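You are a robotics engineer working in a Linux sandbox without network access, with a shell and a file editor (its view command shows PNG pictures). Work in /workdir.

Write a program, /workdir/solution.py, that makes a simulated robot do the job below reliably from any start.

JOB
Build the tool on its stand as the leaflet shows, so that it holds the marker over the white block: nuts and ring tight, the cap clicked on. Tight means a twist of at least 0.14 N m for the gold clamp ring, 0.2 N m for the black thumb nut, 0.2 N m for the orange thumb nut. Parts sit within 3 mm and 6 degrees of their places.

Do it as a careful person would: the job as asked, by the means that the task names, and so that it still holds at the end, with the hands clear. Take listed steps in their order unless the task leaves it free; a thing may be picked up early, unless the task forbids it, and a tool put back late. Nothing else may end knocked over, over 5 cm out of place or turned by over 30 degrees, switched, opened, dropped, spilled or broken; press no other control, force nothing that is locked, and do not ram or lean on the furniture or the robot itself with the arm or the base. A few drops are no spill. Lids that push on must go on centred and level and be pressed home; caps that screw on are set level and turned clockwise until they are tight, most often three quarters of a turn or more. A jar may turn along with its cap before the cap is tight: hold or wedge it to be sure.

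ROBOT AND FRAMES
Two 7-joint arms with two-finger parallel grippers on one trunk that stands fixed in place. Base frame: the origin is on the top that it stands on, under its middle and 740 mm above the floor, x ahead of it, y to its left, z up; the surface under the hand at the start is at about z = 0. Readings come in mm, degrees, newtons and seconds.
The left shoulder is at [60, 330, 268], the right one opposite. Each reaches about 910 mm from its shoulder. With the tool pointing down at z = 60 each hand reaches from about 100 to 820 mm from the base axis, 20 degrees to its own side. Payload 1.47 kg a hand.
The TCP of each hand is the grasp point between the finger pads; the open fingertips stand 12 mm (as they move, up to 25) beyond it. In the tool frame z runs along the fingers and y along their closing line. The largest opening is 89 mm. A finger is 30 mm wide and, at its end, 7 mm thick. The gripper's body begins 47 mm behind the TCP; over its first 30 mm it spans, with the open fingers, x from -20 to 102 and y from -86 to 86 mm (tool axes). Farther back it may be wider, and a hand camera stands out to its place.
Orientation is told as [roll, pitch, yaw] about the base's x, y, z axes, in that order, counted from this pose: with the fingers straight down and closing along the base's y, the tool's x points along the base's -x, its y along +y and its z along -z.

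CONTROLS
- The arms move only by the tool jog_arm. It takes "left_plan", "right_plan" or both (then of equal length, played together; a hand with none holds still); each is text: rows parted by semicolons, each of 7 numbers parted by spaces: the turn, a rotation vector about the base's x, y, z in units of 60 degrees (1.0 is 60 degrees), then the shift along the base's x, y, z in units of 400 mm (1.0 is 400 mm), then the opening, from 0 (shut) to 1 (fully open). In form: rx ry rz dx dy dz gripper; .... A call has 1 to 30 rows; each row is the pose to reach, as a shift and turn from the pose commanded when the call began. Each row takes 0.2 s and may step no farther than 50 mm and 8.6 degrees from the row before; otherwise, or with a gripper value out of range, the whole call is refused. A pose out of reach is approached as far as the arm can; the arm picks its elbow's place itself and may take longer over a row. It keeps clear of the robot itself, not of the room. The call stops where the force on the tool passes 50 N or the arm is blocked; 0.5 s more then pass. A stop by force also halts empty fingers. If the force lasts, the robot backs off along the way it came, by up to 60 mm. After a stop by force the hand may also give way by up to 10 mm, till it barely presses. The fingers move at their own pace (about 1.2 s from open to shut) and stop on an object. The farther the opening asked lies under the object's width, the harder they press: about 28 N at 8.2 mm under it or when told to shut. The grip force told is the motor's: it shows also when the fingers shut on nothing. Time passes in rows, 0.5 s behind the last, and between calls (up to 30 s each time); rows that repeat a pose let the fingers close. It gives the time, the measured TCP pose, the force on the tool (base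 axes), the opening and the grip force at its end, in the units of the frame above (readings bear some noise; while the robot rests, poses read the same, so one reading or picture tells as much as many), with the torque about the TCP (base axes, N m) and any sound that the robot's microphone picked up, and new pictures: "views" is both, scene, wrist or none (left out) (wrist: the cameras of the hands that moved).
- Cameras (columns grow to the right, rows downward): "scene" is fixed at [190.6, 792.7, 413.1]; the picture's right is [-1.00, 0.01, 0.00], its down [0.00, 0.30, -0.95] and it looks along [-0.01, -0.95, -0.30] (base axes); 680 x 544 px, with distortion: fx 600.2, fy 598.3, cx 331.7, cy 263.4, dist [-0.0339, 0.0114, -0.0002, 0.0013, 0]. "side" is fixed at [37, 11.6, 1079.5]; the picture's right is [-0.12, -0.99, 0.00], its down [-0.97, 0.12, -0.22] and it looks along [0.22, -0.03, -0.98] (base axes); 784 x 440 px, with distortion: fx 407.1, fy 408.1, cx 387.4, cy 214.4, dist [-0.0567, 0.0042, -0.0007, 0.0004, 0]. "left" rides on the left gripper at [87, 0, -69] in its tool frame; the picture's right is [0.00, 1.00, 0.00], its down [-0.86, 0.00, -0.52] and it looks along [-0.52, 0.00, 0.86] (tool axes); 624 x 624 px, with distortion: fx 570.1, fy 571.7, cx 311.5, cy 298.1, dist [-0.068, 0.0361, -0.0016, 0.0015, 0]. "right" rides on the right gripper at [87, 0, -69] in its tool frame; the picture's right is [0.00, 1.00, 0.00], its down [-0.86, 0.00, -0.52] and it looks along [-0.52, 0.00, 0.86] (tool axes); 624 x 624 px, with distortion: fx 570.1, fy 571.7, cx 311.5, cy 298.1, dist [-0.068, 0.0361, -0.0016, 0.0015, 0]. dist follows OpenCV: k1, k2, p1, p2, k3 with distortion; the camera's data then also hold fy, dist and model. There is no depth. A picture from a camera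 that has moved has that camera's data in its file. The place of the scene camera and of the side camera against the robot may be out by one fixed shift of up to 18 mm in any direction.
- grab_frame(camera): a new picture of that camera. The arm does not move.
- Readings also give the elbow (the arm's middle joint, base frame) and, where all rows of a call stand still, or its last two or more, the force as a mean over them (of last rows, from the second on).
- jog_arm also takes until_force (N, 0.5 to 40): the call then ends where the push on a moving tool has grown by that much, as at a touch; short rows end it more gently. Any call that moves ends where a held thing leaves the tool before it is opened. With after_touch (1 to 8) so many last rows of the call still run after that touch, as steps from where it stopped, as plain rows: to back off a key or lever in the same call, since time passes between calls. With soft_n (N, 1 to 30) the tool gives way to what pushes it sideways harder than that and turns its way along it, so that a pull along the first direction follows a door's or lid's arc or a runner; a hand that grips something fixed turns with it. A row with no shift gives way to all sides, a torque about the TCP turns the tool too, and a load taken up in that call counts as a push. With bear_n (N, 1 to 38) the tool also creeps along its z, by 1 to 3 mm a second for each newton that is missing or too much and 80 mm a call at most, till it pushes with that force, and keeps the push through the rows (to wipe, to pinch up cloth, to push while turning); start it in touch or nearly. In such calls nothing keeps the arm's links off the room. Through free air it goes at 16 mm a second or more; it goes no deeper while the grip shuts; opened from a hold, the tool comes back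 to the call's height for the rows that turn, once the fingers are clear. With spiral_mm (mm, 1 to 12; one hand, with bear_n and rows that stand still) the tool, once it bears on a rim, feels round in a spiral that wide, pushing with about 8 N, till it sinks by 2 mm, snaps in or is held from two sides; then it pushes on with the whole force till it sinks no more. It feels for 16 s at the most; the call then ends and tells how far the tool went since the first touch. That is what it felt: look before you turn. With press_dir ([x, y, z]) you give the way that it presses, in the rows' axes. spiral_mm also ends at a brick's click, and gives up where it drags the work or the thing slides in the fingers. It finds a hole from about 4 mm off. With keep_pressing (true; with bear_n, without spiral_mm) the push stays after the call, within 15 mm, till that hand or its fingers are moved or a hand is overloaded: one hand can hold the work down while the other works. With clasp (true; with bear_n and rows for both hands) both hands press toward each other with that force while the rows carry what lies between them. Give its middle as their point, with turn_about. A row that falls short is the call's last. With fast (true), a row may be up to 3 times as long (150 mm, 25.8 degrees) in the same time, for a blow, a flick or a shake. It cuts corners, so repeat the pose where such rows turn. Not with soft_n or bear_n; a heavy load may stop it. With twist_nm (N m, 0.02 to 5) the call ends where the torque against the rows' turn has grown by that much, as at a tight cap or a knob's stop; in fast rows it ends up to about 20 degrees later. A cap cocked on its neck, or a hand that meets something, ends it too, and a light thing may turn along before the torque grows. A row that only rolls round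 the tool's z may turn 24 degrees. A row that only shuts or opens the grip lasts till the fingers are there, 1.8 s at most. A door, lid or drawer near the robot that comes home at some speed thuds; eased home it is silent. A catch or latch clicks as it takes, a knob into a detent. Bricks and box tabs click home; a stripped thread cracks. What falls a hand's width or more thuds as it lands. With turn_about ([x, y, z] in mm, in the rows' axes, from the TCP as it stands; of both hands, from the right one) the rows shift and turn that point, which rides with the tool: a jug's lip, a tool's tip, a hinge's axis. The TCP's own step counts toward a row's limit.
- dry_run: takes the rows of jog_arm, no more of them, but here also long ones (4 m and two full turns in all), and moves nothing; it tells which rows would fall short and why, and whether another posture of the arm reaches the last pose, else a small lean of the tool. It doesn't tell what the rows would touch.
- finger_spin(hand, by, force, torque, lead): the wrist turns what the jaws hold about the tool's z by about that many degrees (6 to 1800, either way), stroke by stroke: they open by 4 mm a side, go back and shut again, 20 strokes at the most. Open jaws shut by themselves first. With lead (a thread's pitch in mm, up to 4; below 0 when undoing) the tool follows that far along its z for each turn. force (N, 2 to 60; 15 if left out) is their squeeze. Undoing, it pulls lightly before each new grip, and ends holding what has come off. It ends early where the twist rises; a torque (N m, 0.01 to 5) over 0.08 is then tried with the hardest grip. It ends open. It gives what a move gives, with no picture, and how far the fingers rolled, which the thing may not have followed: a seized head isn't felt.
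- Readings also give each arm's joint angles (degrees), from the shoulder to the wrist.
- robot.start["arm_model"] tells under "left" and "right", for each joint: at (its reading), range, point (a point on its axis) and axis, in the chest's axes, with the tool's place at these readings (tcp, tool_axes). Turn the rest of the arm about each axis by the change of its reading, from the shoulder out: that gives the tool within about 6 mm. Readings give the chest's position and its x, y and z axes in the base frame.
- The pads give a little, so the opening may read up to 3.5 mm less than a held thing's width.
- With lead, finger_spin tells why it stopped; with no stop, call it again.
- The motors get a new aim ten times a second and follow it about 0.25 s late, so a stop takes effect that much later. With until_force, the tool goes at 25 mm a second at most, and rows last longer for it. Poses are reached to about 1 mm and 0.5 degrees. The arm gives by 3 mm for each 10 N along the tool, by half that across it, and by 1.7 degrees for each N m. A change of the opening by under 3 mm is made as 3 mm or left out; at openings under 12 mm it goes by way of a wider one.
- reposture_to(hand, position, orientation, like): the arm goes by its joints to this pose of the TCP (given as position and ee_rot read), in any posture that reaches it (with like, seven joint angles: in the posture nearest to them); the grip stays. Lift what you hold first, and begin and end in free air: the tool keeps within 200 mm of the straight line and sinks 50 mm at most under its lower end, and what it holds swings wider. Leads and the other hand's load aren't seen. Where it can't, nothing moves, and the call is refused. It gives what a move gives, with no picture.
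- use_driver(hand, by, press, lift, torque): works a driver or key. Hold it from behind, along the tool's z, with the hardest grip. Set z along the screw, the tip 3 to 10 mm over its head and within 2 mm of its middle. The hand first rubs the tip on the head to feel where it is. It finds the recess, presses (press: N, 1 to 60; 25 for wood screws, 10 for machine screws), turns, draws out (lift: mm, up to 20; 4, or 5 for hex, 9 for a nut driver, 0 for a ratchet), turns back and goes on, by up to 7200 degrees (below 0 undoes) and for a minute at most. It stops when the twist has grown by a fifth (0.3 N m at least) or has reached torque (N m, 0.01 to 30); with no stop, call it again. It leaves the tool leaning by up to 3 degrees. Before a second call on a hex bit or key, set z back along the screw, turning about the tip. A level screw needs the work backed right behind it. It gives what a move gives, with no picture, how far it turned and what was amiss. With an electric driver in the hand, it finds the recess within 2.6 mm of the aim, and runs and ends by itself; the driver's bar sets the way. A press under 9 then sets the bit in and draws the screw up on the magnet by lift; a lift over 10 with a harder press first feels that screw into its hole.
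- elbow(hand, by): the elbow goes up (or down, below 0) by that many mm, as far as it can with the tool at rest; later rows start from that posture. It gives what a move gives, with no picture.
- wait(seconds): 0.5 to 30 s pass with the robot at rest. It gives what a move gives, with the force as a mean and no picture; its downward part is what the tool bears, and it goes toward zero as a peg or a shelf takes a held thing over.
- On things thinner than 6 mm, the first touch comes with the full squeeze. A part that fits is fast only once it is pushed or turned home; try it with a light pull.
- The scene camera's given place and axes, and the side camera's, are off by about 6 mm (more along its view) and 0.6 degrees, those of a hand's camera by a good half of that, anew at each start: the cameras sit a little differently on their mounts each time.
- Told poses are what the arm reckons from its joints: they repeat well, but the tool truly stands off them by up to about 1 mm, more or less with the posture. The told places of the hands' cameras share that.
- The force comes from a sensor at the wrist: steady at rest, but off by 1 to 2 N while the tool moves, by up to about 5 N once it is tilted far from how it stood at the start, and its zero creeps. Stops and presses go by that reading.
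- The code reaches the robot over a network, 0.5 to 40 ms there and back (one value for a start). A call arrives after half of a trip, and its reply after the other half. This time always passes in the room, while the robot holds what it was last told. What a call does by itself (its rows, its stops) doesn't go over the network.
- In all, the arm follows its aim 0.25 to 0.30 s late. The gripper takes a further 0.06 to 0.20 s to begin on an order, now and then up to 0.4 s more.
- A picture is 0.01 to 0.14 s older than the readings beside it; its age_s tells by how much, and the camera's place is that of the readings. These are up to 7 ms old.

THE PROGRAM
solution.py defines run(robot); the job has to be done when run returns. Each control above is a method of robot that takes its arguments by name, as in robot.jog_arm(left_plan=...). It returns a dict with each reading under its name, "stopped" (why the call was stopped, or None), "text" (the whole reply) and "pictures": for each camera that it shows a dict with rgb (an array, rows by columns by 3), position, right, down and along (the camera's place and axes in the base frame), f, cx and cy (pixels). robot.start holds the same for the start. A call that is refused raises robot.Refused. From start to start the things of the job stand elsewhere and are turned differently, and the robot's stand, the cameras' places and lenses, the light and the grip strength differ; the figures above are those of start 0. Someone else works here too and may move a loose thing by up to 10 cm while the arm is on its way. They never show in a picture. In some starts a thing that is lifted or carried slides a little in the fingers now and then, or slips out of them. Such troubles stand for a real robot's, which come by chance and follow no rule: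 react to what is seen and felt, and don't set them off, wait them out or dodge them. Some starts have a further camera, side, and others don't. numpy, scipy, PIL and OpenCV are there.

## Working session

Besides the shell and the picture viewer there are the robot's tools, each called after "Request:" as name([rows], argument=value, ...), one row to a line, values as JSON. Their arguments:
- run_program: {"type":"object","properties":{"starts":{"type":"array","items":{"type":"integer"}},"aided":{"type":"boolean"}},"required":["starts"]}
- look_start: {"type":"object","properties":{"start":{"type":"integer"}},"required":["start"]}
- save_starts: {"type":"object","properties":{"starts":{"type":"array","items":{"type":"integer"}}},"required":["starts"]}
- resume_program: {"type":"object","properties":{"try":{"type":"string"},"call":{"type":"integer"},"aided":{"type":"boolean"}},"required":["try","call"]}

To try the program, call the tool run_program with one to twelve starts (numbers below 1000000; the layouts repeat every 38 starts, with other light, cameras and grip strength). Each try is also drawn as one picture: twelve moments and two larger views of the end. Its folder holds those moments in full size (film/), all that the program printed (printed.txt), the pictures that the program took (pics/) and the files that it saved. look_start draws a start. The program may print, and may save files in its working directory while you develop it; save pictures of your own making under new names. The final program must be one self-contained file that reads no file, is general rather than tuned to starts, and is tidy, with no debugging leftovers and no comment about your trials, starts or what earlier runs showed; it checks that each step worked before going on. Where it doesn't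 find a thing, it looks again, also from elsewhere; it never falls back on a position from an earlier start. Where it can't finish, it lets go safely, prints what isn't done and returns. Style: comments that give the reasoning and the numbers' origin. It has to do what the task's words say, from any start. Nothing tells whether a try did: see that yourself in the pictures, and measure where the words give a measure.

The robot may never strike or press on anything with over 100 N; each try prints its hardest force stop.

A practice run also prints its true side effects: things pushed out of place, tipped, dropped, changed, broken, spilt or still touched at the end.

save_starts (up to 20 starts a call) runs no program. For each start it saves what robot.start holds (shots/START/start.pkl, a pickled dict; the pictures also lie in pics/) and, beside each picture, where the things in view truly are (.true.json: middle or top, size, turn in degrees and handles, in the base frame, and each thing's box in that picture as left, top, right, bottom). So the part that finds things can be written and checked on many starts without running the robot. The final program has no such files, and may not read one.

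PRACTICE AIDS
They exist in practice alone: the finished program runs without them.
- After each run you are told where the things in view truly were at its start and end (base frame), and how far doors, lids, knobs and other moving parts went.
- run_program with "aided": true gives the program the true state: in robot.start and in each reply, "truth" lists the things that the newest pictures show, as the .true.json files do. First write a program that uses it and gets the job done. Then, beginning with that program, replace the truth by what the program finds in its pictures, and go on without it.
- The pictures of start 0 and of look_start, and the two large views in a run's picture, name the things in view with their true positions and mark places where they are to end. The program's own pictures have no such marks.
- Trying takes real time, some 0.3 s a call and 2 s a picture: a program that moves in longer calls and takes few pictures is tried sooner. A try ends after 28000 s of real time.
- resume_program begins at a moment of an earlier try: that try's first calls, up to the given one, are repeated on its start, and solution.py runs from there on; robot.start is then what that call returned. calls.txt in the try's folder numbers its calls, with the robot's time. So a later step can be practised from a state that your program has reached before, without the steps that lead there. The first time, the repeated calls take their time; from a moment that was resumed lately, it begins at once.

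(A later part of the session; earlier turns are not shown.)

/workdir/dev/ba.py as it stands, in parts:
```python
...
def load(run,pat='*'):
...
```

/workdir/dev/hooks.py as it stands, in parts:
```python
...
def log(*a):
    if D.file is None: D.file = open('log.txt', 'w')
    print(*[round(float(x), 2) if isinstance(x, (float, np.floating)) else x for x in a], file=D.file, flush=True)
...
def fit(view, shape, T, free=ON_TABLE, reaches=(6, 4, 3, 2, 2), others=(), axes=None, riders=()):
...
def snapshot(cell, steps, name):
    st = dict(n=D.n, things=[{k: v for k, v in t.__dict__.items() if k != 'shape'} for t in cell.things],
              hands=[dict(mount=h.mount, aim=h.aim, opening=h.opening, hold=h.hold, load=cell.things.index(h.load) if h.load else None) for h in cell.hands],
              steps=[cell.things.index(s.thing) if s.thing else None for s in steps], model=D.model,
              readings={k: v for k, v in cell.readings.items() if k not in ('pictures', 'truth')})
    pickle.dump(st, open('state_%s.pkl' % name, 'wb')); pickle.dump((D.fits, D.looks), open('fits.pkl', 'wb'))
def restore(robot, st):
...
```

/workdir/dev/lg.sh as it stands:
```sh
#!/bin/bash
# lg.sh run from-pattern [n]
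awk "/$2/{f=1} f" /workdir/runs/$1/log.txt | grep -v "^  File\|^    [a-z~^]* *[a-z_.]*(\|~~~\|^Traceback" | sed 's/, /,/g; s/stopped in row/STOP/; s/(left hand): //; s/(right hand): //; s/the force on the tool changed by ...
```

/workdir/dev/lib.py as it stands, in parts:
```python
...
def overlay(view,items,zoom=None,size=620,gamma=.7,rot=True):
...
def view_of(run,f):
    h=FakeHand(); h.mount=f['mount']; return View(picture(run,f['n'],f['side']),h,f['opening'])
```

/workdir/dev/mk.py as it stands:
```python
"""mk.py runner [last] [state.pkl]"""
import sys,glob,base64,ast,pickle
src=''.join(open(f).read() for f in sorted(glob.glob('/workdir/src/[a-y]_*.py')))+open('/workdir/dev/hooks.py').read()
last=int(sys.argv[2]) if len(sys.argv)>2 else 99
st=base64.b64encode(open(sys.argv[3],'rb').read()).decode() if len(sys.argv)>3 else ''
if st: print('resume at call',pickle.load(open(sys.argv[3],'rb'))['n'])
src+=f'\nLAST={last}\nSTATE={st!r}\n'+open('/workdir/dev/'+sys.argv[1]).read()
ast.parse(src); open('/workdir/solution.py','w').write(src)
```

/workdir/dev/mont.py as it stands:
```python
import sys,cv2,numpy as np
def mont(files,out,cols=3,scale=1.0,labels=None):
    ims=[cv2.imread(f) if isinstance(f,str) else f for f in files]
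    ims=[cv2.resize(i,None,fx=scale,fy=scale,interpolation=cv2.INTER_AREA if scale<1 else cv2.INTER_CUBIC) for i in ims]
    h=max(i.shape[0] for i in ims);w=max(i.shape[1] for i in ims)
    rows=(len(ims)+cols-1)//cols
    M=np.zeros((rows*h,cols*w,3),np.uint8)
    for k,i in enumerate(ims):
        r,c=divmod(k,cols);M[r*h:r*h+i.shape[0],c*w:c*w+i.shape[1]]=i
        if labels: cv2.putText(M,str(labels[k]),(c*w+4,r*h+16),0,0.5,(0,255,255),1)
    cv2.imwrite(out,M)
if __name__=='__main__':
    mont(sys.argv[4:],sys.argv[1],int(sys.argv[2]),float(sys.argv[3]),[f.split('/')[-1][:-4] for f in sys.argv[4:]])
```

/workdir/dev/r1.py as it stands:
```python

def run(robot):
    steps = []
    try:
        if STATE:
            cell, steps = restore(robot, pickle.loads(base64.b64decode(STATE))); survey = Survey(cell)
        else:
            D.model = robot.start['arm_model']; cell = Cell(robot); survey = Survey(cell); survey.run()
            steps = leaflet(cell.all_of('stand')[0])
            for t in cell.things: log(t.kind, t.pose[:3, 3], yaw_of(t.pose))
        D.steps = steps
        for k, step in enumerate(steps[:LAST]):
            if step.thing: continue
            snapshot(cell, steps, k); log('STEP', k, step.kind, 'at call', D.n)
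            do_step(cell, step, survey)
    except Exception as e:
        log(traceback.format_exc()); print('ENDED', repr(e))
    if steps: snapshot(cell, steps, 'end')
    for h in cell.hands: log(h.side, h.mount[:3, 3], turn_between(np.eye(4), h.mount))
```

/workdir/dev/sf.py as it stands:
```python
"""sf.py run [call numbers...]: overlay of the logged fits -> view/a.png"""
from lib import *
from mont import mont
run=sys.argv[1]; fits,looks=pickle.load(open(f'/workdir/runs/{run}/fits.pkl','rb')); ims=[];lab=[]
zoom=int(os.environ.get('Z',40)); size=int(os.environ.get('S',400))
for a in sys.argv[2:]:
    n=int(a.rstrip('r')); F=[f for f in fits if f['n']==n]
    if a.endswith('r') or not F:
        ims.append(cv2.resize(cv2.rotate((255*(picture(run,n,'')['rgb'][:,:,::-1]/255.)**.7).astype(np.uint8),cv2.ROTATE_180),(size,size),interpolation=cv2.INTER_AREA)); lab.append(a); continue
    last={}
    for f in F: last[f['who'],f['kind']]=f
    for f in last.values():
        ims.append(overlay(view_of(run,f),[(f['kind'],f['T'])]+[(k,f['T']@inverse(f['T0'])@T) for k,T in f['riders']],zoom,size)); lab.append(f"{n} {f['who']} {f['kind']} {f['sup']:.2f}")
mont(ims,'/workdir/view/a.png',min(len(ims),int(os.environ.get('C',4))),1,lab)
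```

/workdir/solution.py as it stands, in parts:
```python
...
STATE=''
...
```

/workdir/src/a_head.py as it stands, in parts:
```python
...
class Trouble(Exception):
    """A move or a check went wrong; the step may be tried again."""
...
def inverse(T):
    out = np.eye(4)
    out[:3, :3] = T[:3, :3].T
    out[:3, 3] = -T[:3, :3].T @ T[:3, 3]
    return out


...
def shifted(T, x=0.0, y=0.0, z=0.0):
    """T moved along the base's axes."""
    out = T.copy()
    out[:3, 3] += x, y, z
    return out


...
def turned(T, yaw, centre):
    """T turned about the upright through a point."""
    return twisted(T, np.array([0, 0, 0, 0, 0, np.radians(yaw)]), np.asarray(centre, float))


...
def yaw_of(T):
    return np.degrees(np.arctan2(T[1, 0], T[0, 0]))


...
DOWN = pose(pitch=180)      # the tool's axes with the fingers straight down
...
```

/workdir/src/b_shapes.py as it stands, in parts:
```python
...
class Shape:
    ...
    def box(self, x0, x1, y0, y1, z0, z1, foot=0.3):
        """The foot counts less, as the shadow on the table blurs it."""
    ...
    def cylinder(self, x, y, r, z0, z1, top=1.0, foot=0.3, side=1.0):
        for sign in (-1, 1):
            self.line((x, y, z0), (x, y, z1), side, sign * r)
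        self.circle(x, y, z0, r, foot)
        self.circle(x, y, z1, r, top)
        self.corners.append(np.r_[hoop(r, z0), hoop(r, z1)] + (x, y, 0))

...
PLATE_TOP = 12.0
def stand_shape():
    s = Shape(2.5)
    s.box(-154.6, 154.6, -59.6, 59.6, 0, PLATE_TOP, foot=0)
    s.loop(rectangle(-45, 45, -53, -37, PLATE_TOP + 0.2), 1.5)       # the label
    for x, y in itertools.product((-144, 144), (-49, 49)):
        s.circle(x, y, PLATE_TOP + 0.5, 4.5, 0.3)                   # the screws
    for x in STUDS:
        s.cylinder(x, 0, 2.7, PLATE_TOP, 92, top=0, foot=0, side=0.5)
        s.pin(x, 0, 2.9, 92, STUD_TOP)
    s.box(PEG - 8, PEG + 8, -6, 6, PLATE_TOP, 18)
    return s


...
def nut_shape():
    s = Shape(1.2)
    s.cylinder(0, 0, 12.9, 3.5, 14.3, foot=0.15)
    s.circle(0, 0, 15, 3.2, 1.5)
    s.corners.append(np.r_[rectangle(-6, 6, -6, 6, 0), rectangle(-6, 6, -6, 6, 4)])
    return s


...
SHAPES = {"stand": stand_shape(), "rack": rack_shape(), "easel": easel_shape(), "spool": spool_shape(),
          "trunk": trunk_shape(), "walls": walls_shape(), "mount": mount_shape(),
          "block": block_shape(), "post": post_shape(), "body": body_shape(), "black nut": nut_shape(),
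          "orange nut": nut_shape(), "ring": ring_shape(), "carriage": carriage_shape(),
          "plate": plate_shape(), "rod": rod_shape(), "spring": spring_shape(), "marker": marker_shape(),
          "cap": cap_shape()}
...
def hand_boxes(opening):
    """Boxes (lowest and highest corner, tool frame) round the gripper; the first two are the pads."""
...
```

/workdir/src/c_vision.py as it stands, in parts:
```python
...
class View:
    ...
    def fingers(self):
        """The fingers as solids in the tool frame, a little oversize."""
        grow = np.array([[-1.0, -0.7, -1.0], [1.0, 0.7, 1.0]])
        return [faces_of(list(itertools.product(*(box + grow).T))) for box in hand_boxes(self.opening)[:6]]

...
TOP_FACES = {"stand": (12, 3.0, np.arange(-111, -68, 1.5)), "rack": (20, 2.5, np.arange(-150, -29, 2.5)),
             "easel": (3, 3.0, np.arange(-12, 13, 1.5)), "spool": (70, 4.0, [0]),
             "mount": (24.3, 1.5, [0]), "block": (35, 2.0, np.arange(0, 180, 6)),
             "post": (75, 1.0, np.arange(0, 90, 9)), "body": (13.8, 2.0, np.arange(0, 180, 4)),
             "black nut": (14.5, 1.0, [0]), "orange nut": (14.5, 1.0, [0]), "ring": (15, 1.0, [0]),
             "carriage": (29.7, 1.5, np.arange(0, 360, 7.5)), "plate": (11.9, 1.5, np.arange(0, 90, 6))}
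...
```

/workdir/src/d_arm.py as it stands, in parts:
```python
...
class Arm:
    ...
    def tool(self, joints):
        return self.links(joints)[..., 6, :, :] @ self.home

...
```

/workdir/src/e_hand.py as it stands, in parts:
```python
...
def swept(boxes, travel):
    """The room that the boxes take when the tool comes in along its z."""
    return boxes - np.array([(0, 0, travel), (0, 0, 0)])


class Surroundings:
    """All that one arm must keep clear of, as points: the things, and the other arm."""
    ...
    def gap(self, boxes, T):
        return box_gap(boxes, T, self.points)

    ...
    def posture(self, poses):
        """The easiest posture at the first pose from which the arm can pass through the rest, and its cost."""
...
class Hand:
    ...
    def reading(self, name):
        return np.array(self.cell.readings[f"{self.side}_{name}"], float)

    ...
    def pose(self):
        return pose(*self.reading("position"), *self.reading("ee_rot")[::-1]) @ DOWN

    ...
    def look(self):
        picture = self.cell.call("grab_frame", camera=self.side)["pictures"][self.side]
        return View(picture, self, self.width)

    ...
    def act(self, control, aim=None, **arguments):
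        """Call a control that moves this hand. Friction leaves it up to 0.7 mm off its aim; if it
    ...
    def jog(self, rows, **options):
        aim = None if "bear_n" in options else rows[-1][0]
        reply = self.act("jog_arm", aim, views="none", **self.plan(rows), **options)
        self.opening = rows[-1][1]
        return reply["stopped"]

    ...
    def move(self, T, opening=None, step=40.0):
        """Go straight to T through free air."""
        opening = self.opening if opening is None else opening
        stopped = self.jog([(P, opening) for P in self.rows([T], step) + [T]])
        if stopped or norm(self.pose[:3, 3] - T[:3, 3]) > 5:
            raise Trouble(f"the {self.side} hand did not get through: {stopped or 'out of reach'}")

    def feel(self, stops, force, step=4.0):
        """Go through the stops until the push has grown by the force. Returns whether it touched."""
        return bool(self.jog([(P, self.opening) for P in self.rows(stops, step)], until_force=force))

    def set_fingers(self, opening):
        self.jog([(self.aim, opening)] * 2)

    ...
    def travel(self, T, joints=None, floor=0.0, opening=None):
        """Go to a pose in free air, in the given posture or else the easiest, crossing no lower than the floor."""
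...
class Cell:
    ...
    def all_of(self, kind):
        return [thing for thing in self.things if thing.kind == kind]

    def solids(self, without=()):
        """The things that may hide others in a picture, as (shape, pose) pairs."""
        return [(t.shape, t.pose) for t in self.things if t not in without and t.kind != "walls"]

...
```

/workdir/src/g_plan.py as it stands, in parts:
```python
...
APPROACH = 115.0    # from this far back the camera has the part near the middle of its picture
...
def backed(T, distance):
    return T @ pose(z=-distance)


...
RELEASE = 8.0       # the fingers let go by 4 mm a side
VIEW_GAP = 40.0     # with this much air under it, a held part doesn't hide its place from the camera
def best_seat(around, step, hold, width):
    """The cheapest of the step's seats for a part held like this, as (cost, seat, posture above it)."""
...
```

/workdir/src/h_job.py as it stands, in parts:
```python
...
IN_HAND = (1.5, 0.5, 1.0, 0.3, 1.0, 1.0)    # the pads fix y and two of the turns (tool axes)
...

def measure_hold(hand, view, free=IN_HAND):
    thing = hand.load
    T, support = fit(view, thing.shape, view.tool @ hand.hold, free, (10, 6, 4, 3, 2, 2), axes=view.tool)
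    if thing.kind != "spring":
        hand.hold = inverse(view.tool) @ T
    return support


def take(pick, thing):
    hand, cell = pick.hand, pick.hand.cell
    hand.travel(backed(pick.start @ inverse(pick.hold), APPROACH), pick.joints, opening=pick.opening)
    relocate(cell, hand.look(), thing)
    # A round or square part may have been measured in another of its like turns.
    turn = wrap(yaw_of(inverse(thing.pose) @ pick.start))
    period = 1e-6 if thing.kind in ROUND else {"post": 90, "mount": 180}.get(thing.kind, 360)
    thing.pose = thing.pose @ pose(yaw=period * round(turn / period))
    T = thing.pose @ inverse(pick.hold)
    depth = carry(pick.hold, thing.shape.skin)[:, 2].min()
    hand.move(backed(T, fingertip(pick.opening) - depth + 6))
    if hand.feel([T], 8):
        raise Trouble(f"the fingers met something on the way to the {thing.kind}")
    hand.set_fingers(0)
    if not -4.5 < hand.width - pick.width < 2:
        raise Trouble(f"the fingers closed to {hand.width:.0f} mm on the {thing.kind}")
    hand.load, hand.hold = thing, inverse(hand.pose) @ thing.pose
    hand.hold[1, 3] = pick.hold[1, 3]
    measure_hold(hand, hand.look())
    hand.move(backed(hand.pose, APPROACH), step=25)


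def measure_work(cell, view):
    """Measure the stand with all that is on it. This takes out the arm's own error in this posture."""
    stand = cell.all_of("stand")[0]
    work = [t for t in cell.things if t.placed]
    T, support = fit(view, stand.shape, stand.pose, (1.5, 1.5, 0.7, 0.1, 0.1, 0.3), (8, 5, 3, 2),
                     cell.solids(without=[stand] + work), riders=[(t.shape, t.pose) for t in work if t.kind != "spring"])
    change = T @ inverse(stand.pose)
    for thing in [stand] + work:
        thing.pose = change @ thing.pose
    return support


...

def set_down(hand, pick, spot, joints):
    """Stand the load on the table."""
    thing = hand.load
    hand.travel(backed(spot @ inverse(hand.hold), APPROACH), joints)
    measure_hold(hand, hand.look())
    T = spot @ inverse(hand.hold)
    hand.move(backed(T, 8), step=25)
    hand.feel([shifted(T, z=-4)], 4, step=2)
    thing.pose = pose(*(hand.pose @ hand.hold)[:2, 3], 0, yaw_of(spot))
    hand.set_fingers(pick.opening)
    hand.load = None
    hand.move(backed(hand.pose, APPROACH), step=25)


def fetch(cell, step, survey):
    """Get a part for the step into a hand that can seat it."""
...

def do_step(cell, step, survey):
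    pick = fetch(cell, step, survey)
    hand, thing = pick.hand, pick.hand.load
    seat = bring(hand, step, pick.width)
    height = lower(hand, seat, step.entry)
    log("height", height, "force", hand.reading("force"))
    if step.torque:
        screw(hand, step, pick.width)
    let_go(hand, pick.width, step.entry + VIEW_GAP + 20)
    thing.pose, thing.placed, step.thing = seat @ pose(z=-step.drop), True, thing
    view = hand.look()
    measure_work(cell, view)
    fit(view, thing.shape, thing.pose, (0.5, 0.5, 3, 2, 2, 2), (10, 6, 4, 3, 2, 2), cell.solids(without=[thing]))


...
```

View /workdir/view/a.png

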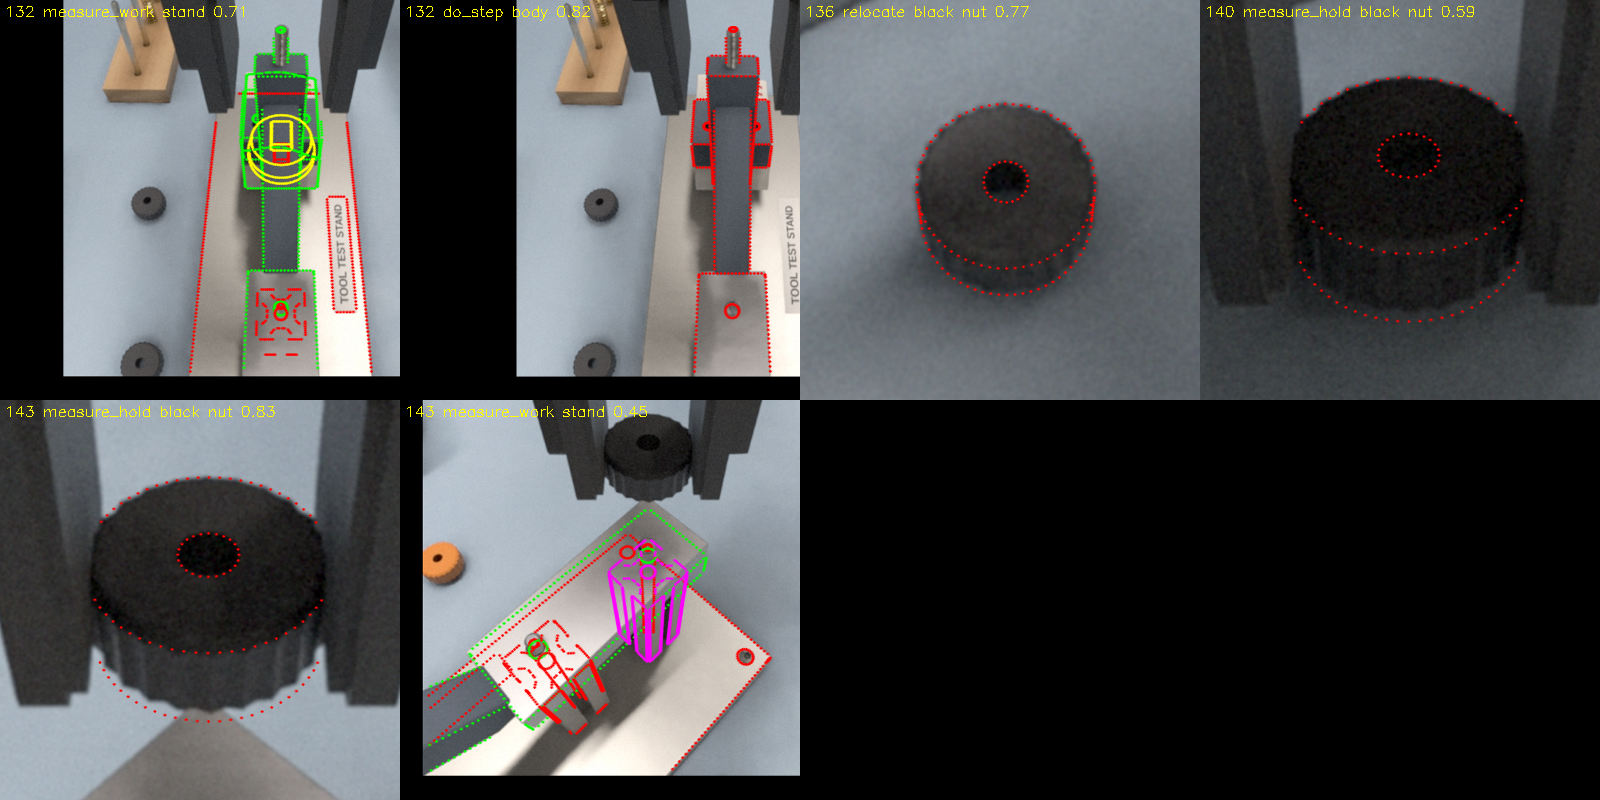

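```bash
cd /workdir; cat > /tmp/a.py <<'E'
import sys; sys.path.insert(0,'/workdir/dev')
from fake import *
from mont import mont
run='011_start0'; fits,looks=pickle.load(open(f'runs/{run}/fits.pkl','rb'))
W=[f for f in fits if f['who']=='measure_work']
T0=pose(290.4,-64.7,0,-90.05)
for f in W:
    v=view_of(run,f); oth=[(SHAPES[k],T) for k,T in f['others']]+[(SHAPES[k],T) for k,T in f['riders']]
    A,s=fit(v,SHAPES['stand'],T0,(5,5,5,.01,.01,1),(6,4,3,2,2),oth); B,_=fit(v,SHAPES['stand'],T0,(5,5,.01,.01,.01,1),(6,4,3,2,2),oth)
    print(f['n'],round(yaw_of(v.tool@DOWN)),round(v.tool[2,3]),f['T'][:3,3],f['T'][2,:2]*57,'free',A[:3,3]-T0[:3,3],round(s,2),'z0',B[:2,3]-T0[:2,3])
ims=[overlay(view_of(run,f),[('stand',T0)],None,800,rot=True) for f in W if f['n'] in (W[4]['n'],127)]
mont(ims,'view/a.png',2)
E
python /tmp/a.py
```

```text
50 30 83 [291.07 -63.58  -0.41] [0.01 0.02] free [ 0.65  0.3  -0.41] 0.87 z0 [0.58 0.38]
55 30 102 [291.06 -63.67  -0.37] [-0.06  0.01] free [ 0.69  1.06 -0.48] 0.97 z0 [0.5  1.14]
67 -90 121 [290.64 -64.32  -0.33] [-0.07  0.06] free [ 0.02 -0.51 -1.91] 0.7 z0 [0.1  0.38]
72 -90 140 [290.71 -64.38  -0.53] [-0.05  0.03] free [-0.01 -0.49 -1.23] 0.72 z0 [0.26 0.3 ]
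82 -90 221 [290.53 -65.36  -2.43] [0.03 0.05] free [ 0.13 -0.7  -2.8 ] 0.94 z0 [ 0.36 -0.21]
87 -90 241 [290.77 -64.99  -1.23] [ 0.07 -0.23] free [ 0.16 -0.38 -2.89] 0.87 z0 [0.4  0.12]
113 90 219 [290.57 -63.39  -2.32] [ 0.11 -0.17] free [ 0.16  1.45 -2.67] 0.96 z0 [ 0.5  -0.17]
118 90 241 [290.59 -63.15  -2.51] [ 0.16 -0.22] free [ 0.17  1.36 -2.71] 0.95 z0 [ 0.49 -0.16]
127 -90 192 [290.97 -65.41  -2.84] [ 0.08 -0.33] free [ 0.53 -0.76 -2.89] 0.81 z0 [0.55 0.3 ]
132 -90 234 [290.75 -65.57  -2.54] [-0.05 -0.14] free [ 0.36 -0.52 -2.97] 0.92 z0 [ 0.44 -0.21]
143 135 177 [290.48 -63.82  -2.43] [-0.16 -0.23] free [-0.34  0.28 -0.46] 0.81 z0 [-0.23  0.05]
```

View /workdir/view/a.png

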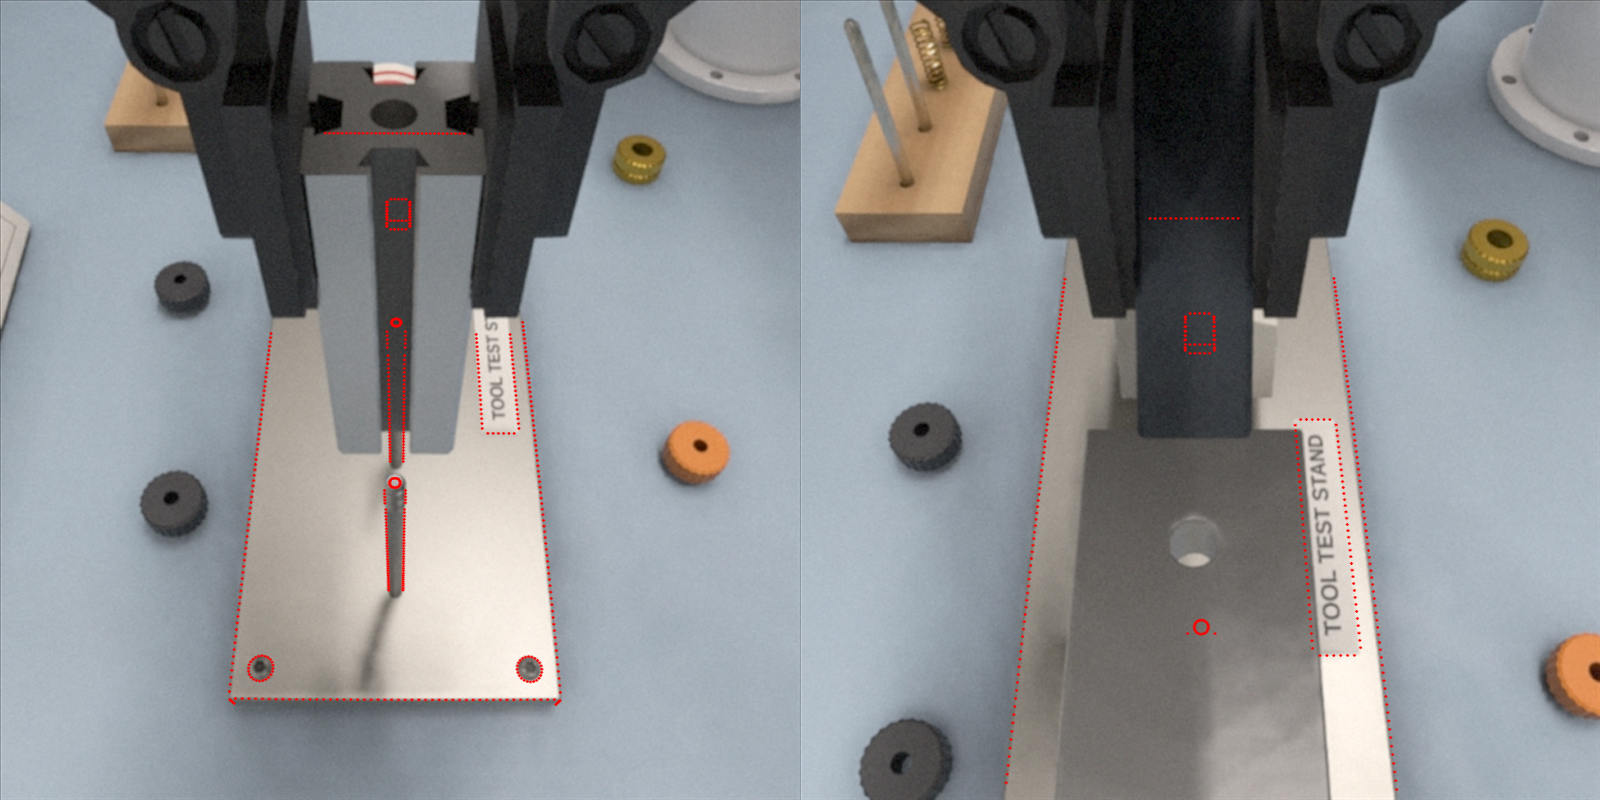

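```bash
cd /workdir; python - <<'E'
p='/workdir/src/b_shapes.py'; s=open(p).read()
s=s.replace("s.box(-154.6, 154.6, -59.6, 59.6, 0, PLATE_TOP, foot=0)","s.box(-154.3, 154.3, -59.2, 59.2, 0, PLATE_TOP, foot=0)")
s=s.replace("s.cylinder(0, 0, 12.9, 3.5, 14.3, foot=0.15)","s.cylinder(0, 0, 12.9, 5, 14.3, foot=0.15)")
open(p,'w').write(s)
p='/workdir/src/h_job.py'; s=open(p).read()
s=s.replace("(1.5, 1.5, 0.7, 0.1, 0.1, 0.3), (8, 5, 3, 2)","(1.5, 1.5, 0.01, 0.01, 0.01, 0.3), (8, 5, 3, 2)")
open(p,'w').write(s)
E
cat > dev/e5.py <<'E'

def run(robot):
    cell, steps = restore(robot, pickle.loads(base64.b64decode(STATE))); h=[h for h in cell.hands if h.load][0]
    try:
        h.jog([(h.aim,0)]*8,bear_n=6); h.look()
        for k in range(3):
            h.act('finger_spin',hand=h.side,by=360,force=15,torque=0.3,lead=1.0); h.look()
        for k in range(2):
            h.act('finger_spin',hand=h.side,by=1800,force=15,torque=0.3,lead=1.0); h.look()
    except Exception as e: log(traceback.format_exc())
    snapshot(cell,steps,'end')
E
python dev/mk.py e5.py 0 runs/011_start0/state_screw.pkl
```

```text
resume at call 145
```

Request:
resume_program(try="011_start0", call=145)

```text
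start 0: the program ran to its end; ended at 442 s after 12 calls; force stops 0; side effects: none; picture: runs/012_start0/film.png
truly, at the start (base frame, mm): block mount middle [251.0, -329.0, 17.0], turned -27.0 degrees; white sample block middle [76.0, -109.0, 21.0], turned 161.0 degrees; profile post middle [388.0, 150.0, 38.0], turned -132.0 degrees; profile post middle [155.0, 217.0, 38.0], turned 3.0 degrees; tool body middle [297.0, 252.0, 54.0], turned 91.0 degrees; guide rod middle [426.0, -237.0, 52.0], turned -91.0 degrees; coil spring middle [426.0, -311.0, 37.0], turned -91.0 degrees; guide rod middle [425.0, -277.0, 52.0], turned -91.0 degrees; coil spring middle [425.0, -346.0, 37.0], turned -91.0 degrees; marker carriage middle [590.0, -248.0, 18.0], turned -66.0 degrees; green spring plate middle [242.0, -509.0, 6.0], turned -84.0 degrees; tracing marker middle [424.0, -421.0, 84.0], turned -91.0 degrees; black thumb nut middle [381.0, 13.0, 8.0], turned 177.0 degrees; black thumb nut middle [397.0, -104.0, 8.0], turned -133.0 degrees; orange thumb nut middle [159.0, -12.0, 8.0], turned 122.0 degrees; gold clamp ring middle [151.0, -204.0, 8.0], turned 133.0 degrees
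truly, at the end (base frame, mm): block mount middle [290.0, -150.0, 29.0], turned -90.0 degrees; white sample block middle [291.0, -149.0, 57.0], turned -90.0 degrees; profile post middle [290.0, 50.0, 49.0], turned -89.0 degrees; profile post middle [290.0, -4.0, 50.0], turned 0.0 degrees; tool body middle [290.0, -34.0, 141.0], turned -90.0 degrees; guide rod middle [426.0, -237.0, 52.0], turned -91.0 degrees; coil spring middle [426.0, -311.0, 37.0], turned -91.0 degrees; guide rod middle [425.0, -277.0, 52.0], turned -91.0 degrees; coil spring middle [425.0, -346.0, 37.0], turned -91.0 degrees; marker carriage middle [590.0, -248.0, 18.0], turned -66.0 degrees; green spring plate middle [242.0, -509.0, 6.0], turned -84.0 degrees; tracing marker middle [424.0, -421.0, 84.0], turned -91.0 degrees; black thumb nut middle [381.0, 13.0, 8.0], turned 177.0 degrees; black thumb nut middle [290.0, 50.0, 108.0], turned -179.0 degrees; orange thumb nut middle [159.0, -12.0, 8.0], turned 122.0 degrees; gold clamp ring middle [151.0, -204.0, 8.0], turned 133.0 degrees
```

```bash
cd /workdir; W=600 dev/lg.sh 012_start0 "" 30; python dev/sf.py 012_start0 147 149 151 153
```

```text
  #146 t267/181 jog l 8 {'bear_n': 6} [289.8,50.7,140.3] [-0.1,-0.4,135.4] F [-1.9,2.8,7.2] M [0.07,0.11,-0.01] w 25.2 27.9
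  #147 look left
  #148 t296/205 fin l 1 {'by': 360,'force': 15,'torque': 0.3,'lead': 1.0} [290.4,50.3,139.0] [0.3,-0.4,135.5] F [0.4,-0.3,0.0] M [0.06,0.06,0.0] w 38.4 0.0 fingers rolled: 360.0 strokes: 4
  #149 look left
  #150 t325/229 fin l 1 {'by': 360,'force': 15,'torque': 0.3,'lead': 1.0} [290.4,50.2,137.9] [0.5,-0.4,135.5] F [0.5,-0.2,0.0] M [0.04,0.08,0.0] w 38.4 0.1 fingers rolled: 360.0 strokes: 4
  #151 look left
  #152 t354/259 fin l 1 {'by': 360,'force': 15,'torque': 0.3,'lead': 1.0} [291.4,49.6,137.0] [0.7,0.0,135.6] F [0.3,0.1,0.1] M [0.0,0.04,0.0] w 38.4 0.1 fingers rolled: 360.0 strokes: 4
  #153 look left
  #154 t419/326 fin l 1 {'by': 1800,'force': 15,'torque': 0.3,'lead': 1.0} [290.4,50.1,133.4] [0.0,0.8,-24.5] F [0.2,0.1,0.3] M [0.0,0.03,-0.01] w 38.4 0.0 fingers rolled: 1060.0 strokes: 7
  #155 look left
  #156 t442/350 fin l 1 {'by': 1800,'force': 15,'torque': 0.3,'lead': 1.0} [290.5,50.1,133.2] [-0.3,-0.8,166.4] F [0.2,-0.1,0.4] M [0.03,0.02,-0.01] w 38.4 0.0 fingers rolled: 30.0 strokes: 2 stopped: the twist at the wrist rose to the torque asked for
  #157 look left
```

View /workdir/view/a.png

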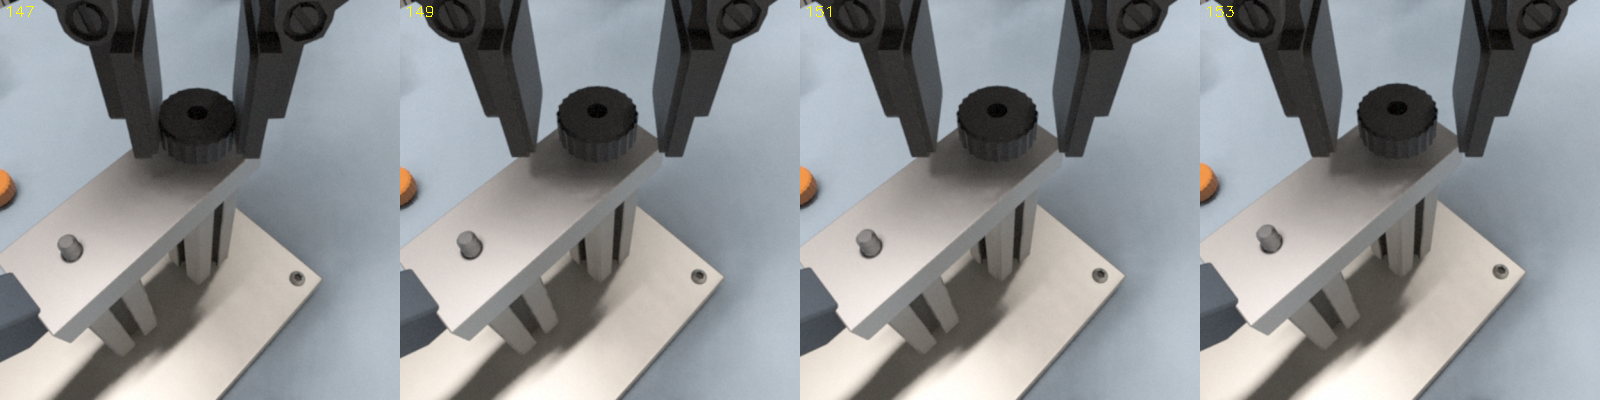

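```bash
cd /workdir; python - <<'E'
p='/workdir/src/h_job.py'; s=open(p).read()
a=s.index("def measure_hold"); b=s.index("def take(")
s=s[:a]+'''def measure_hold(hand, view):
    """Follow the load's sliding in the fingers. The model's own errors drop out, as only the change counts."""
    thing = hand.load
    if thing.kind == "spring":
        return
    T, support = fit(view, thing.shape, view.tool @ hand.seen, IN_HAND, (10, 6, 4, 3, 2, 2), axes=view.tool)
    seen = inverse(view.tool) @ T
    hand.hold, hand.seen = seen @ inverse(hand.seen) @ hand.hold, seen
    thing.pose = view.tool @ hand.hold


'''+s[b:]
s=s.replace('''    hand.load, hand.hold = thing, inverse(hand.pose) @ thing.pose
    hand.hold[1, 3] = pick.hold[1, 3]
    measure_hold(hand, hand.look())
    hand.move(backed(hand.pose, APPROACH), step=25)
''','''    # The pads have centred the part and turned it square, and it still stands on the table.
    view = hand.look()
    hand.load, hand.hold = thing, inverse(view.tool) @ thing.pose
    hand.hold[1, 3] = pick.hold[1, 3]
    if thing.kind != "spring":
        free = (1, 1, 0.01, 0.01, 0.01, 1) if thing.kind in TOP_FACES else (1, 1, 0.01, 2, 2, 0.01)
        T = fit(view, thing.shape, view.tool @ hand.hold, free, (10, 6, 4, 3, 2, 2))[0]
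        hand.hold = inverse(view.tool) @ T
        hand.seen = inverse(view.tool) @ fit(view, thing.shape, T, IN_HAND, (4, 3, 2, 2), axes=view.tool)[0]
    hand.move(backed(hand.aim, APPROACH), step=25)
''')
a=s.index("def measure_work"); b=s.index("def set_down")
s=s[:a]+'''def measure_work(cell, view, base):
    """Measure the stand with all that is on it, which takes out the arm's own error in this posture.

    Heights are better known than seen. The thing that is to carry the next part has
    some play of its own, so it is then measured by itself.
    """
    stand = cell.all_of("stand")[0]
    work = [t for t in cell.things if t.placed]
    T = fit(view, stand.shape, stand.pose, (1.5, 1.5, 0.01, 0.01, 0.01, 0.3), (8, 5, 3, 2),
            cell.solids(without=[stand] + work), riders=[(t.shape, t.pose) for t in work if t.kind != "spring"])[0]
    change = T @ inverse(stand.pose)
    for thing in [stand] + work:
        thing.pose = change @ thing.pose
    if base is not stand:
        base.pose = fit(view, base.shape, base.pose, (0.5, 0.5, 0.01, 0.05, 0.05, 0.5), (8, 5, 3, 2),
                        cell.solids(without=[base]))[0]


def bring(hand, step, width):
    """Carry the load to just over its place. Returns the seat."""
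    cell, thing = hand.cell, hand.load
    cost, seat, joints = best_seat(Surroundings(hand), step, hand.hold, width)
    if seat is None:
        raise Trouble(f"the {hand.side} hand can't seat the {thing.kind}")
    local = inverse(step.base.thing.pose) @ seat
    hand.travel(shifted(seat, z=step.entry + VIEW_GAP) @ inverse(hand.hold), joints)
    view = hand.look()
    thing.pose = view.tool @ hand.hold
    measure_hold(hand, view)
    measure_work(cell, view, step.base.thing)
    return step.base.thing.pose @ local


def height_over(hand, seat):
    return (inverse(seat) @ hand.pose @ hand.hold)[2, 3]


def lower(hand, seat, entry, depth=0.0):
    """Slide the load down its guide to a depth under its seat; on a rim, feel round for the hole."""
    def at(height):
        return seat @ pose(z=height) @ inverse(hand.hold)

    hand.move(at(entry + 3))
    for _ in range(4):
        heights = np.arange(height_over(hand, seat) - 1, -depth - 3.1, -1.0)
        touched = hand.feel([at(h) for h in heights if h > entry - 5 or h < 3], 6, step=40)
        height = height_over(hand, seat)
        log("height", height, touched)
        if not touched or height < 2 - depth:
            return height
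        if height > entry - 4:
            hand.jog([(hand.aim, 0)] * 2, bear_n=10, spiral_mm=4)
        else:
            hand.jog([(hand.aim, 0)] * 4, bear_n=10, soft_n=2)
        seat = shifted(seat, *((hand.pose @ hand.hold)[:2, 3] - (seat @ pose(z=height))[:2, 3]))
        if height_over(hand, seat) < 1.5 - depth:
            return height_over(hand, seat)
    raise Trouble(f"the {hand.load.kind} does not go in")


def let_go(hand, width, rise):
    thing = hand.load
    thing.pose = hand.pose @ hand.hold
    hand.set_fingers(width + RELEASE)
    hand.load = None
    hand.move(shifted(hand.aim, z=rise), step=25)


'''+s[b:]
a=s.index("def do_step")
s=s[:a]+'''def swing(hand, seat, width):
    """How far the hand can roll, clockwise and anticlockwise, with a nut run down to its seat."""
    around = Surroundings(hand)
    T, boxes = seat @ inverse(hand.hold), swept(hand_boxes(width + RELEASE), 10)
    least = min(around.gap(boxes, T) - 0.5, 4)
    ends = []
    for way in (-1, 1):
        turn = 0
        while (abs(turn) < 180 and abs(hand.joints[6] - turn - 5 * way) < 168
               and around.gap(boxes, turned(T, turn + 5 * way, seat[:3, 3])) >= least):
            turn += 5 * way
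        ends.append(turn)
    return ends


def roll(hand, angle, pace, **options):
    """Turn about the tool's axis, clockwise from above, by so many degrees a row."""
    count = int(np.ceil(abs(angle) / pace))
    return hand.jog([(hand.aim @ pose(yaw=angle * k / count), hand.opening) for k in range(1, count + 1)], **options)


def screw(hand, step, seat, width):
    """Set a nut on its thread and turn it, stroke by stroke, until it is tight."""
    clockwise, back = swing(hand, seat, width)
    stroke = min(back - clockwise, 180)
    begin = np.clip(stroke / 2, clockwise + stroke, back)
    seat = turned(seat, begin, seat[:3, 3])
    log("swing", clockwise, back, begin)
    hand.move(seat @ pose(z=step.entry + 3) @ inverse(hand.hold))
    hand.feel([seat @ pose(z=step.entry - 3) @ inverse(hand.hold)], 4, step=1)
    log("touch", height_over(hand, seat))
    roll(hand, stroke, 12, bear_n=5)
    log("after", height_over(hand, seat))
    here = hand.aim
    hand.feel([shifted(here, z=3)], 4, step=0.5)
    log("pull", height_over(hand, seat))
    hand.move(shifted(here, z=1.0))
    turned_by = 0
    for _ in range(80):
        start = shifted(hand.aim @ pose(yaw=-stroke), z=-stroke / 360)
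        count = int(np.ceil(stroke / 24))
        rows = [hand.aim] + [hand.aim @ pose(yaw=-stroke * k / count) for k in range(1, count + 1)] + [start]
        hand.jog([(T, width + RELEASE) for T in rows] + [(start, 0)])
        stopped = roll(hand, stroke, 24 if turned_by < 360 * (step.entry - 2) - stroke else 8, twist_nm=0.1)
        turned_by += stroke
        if stopped:
            break
    log("turned", turned_by)
    for _ in range(6):
        roll(hand, 3, 1)
        if abs(hand.reading("torque")[2]) > 0.35:
            break


def do_step(cell, step, survey):
    pick = fetch(cell, step, survey)
    hand, thing = pick.hand, pick.hand.load
    seat = bring(hand, step, pick.width)
    if step.torque:
        screw(hand, step, seat, pick.width)
    else:
        lower(hand, seat, step.entry)
    let_go(hand, pick.width, step.entry + VIEW_GAP + 20)
    thing.pose, thing.placed, step.thing = seat @ pose(z=-step.drop), True, thing
    view = hand.look()
    measure_work(cell, view, step.base.thing)
    fit(view, thing.shape, thing.pose, (0.5, 0.5, 3, 2, 2, 2), (10, 6, 4, 3, 2, 2), cell.solids(without=[thing]))
'''
open(p,'w').write(s)
p='/workdir/dev/hooks.py'; s=open(p).read()
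s=s.replace("aim=h.aim,","aim=h.aim, seen=getattr(h, 'seen', None),")
open(p,'w').write(s)
import pickle
st=pickle.load(open('/workdir/runs/011_start0/state_4.pkl','rb'))
import numpy as np
S=[t for t in st['things'] if t['kind']=='stand'][0]['pose'].copy()
N=np.array([[0,1,0,290.7],[-1,0,0,-64.7],[0,0,1,0],[0,0,0,1.]])
for t in st['things']:
    if t['kind']=='stand' or t['placed']: t['pose']=N@np.linalg.inv(S)@t['pose']
pickle.dump(st,open('/tmp/st.pkl','wb'))
E
python dev/mk.py r1.py 8 /tmp/st.pkl
```

```text
resume at call 118
```

Request:
resume_program(try="011_start0", call=118)

```text
start 0: the program ran to its end; ended at 651 s after 211 calls; force stops 0; side effects: none; picture: runs/013_start0/film.png
truly, at the start (base frame, mm): block mount middle [251.0, -329.0, 17.0], turned -27.0 degrees; white sample block middle [76.0, -109.0, 21.0], turned 161.0 degrees; profile post middle [388.0, 150.0, 38.0], turned -132.0 degrees; profile post middle [155.0, 217.0, 38.0], turned 3.0 degrees; tool body middle [297.0, 252.0, 54.0], turned 91.0 degrees; guide rod middle [426.0, -237.0, 52.0], turned -91.0 degrees; coil spring middle [426.0, -311.0, 37.0], turned -91.0 degrees; guide rod middle [425.0, -277.0, 52.0], turned -91.0 degrees; coil spring middle [425.0, -346.0, 37.0], turned -91.0 degrees; marker carriage middle [590.0, -248.0, 18.0], turned -66.0 degrees; green spring plate middle [242.0, -509.0, 6.0], turned -84.0 degrees; tracing marker middle [424.0, -421.0, 84.0], turned -91.0 degrees; black thumb nut middle [381.0, 13.0, 8.0], turned 177.0 degrees; black thumb nut middle [397.0, -104.0, 8.0], turned -133.0 degrees; orange thumb nut middle [159.0, -12.0, 8.0], turned 122.0 degrees; gold clamp ring middle [151.0, -204.0, 8.0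], turned 133.0 degrees
truly, at the end (base frame, mm): block mount middle [290.0, -150.0, 29.0], turned -90.0 degrees; white sample block middle [291.0, -149.0, 57.0], turned -90.0 degrees; profile post middle [290.0, 50.0, 49.0], turned -90.0 degrees; profile post middle [290.0, -5.0, 49.0], turned -1.0 degrees; tool body middle [289.0, -34.0, 141.0], turned -91.0 degrees; guide rod middle [497.0, -253.0, 3.0], turned -116.0 degrees; coil spring middle [422.0, -312.0, 37.0], turned -90.0 degrees; guide rod middle [421.0, -277.0, 52.0], turned -90.0 degrees; coil spring middle [422.0, -347.0, 37.0], turned -89.0 degrees; marker carriage middle [590.0, -248.0, 18.0], turned -66.0 degrees; green spring plate middle [242.0, -509.0, 6.0], turned -84.0 degrees; tracing marker middle [423.0, -421.0, 84.0], turned -90.0 degrees; black thumb nut middle [290.0, -5.0, 108.0], turned 99.0 degrees; black thumb nut middle [290.0, 50.0, 108.0], turned -156.0 degrees; orange thumb nut middle [159.0, -12.0, 8.0], turned 122.0 degrees; gold clamp ring middle [151.0, -204.0, 8.0], turned 133.0 degrees
ENDED Trouble('the left arm was stopped: stopped (left hand): the held thing left the tool; the commanded pose is now the measured one')
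```

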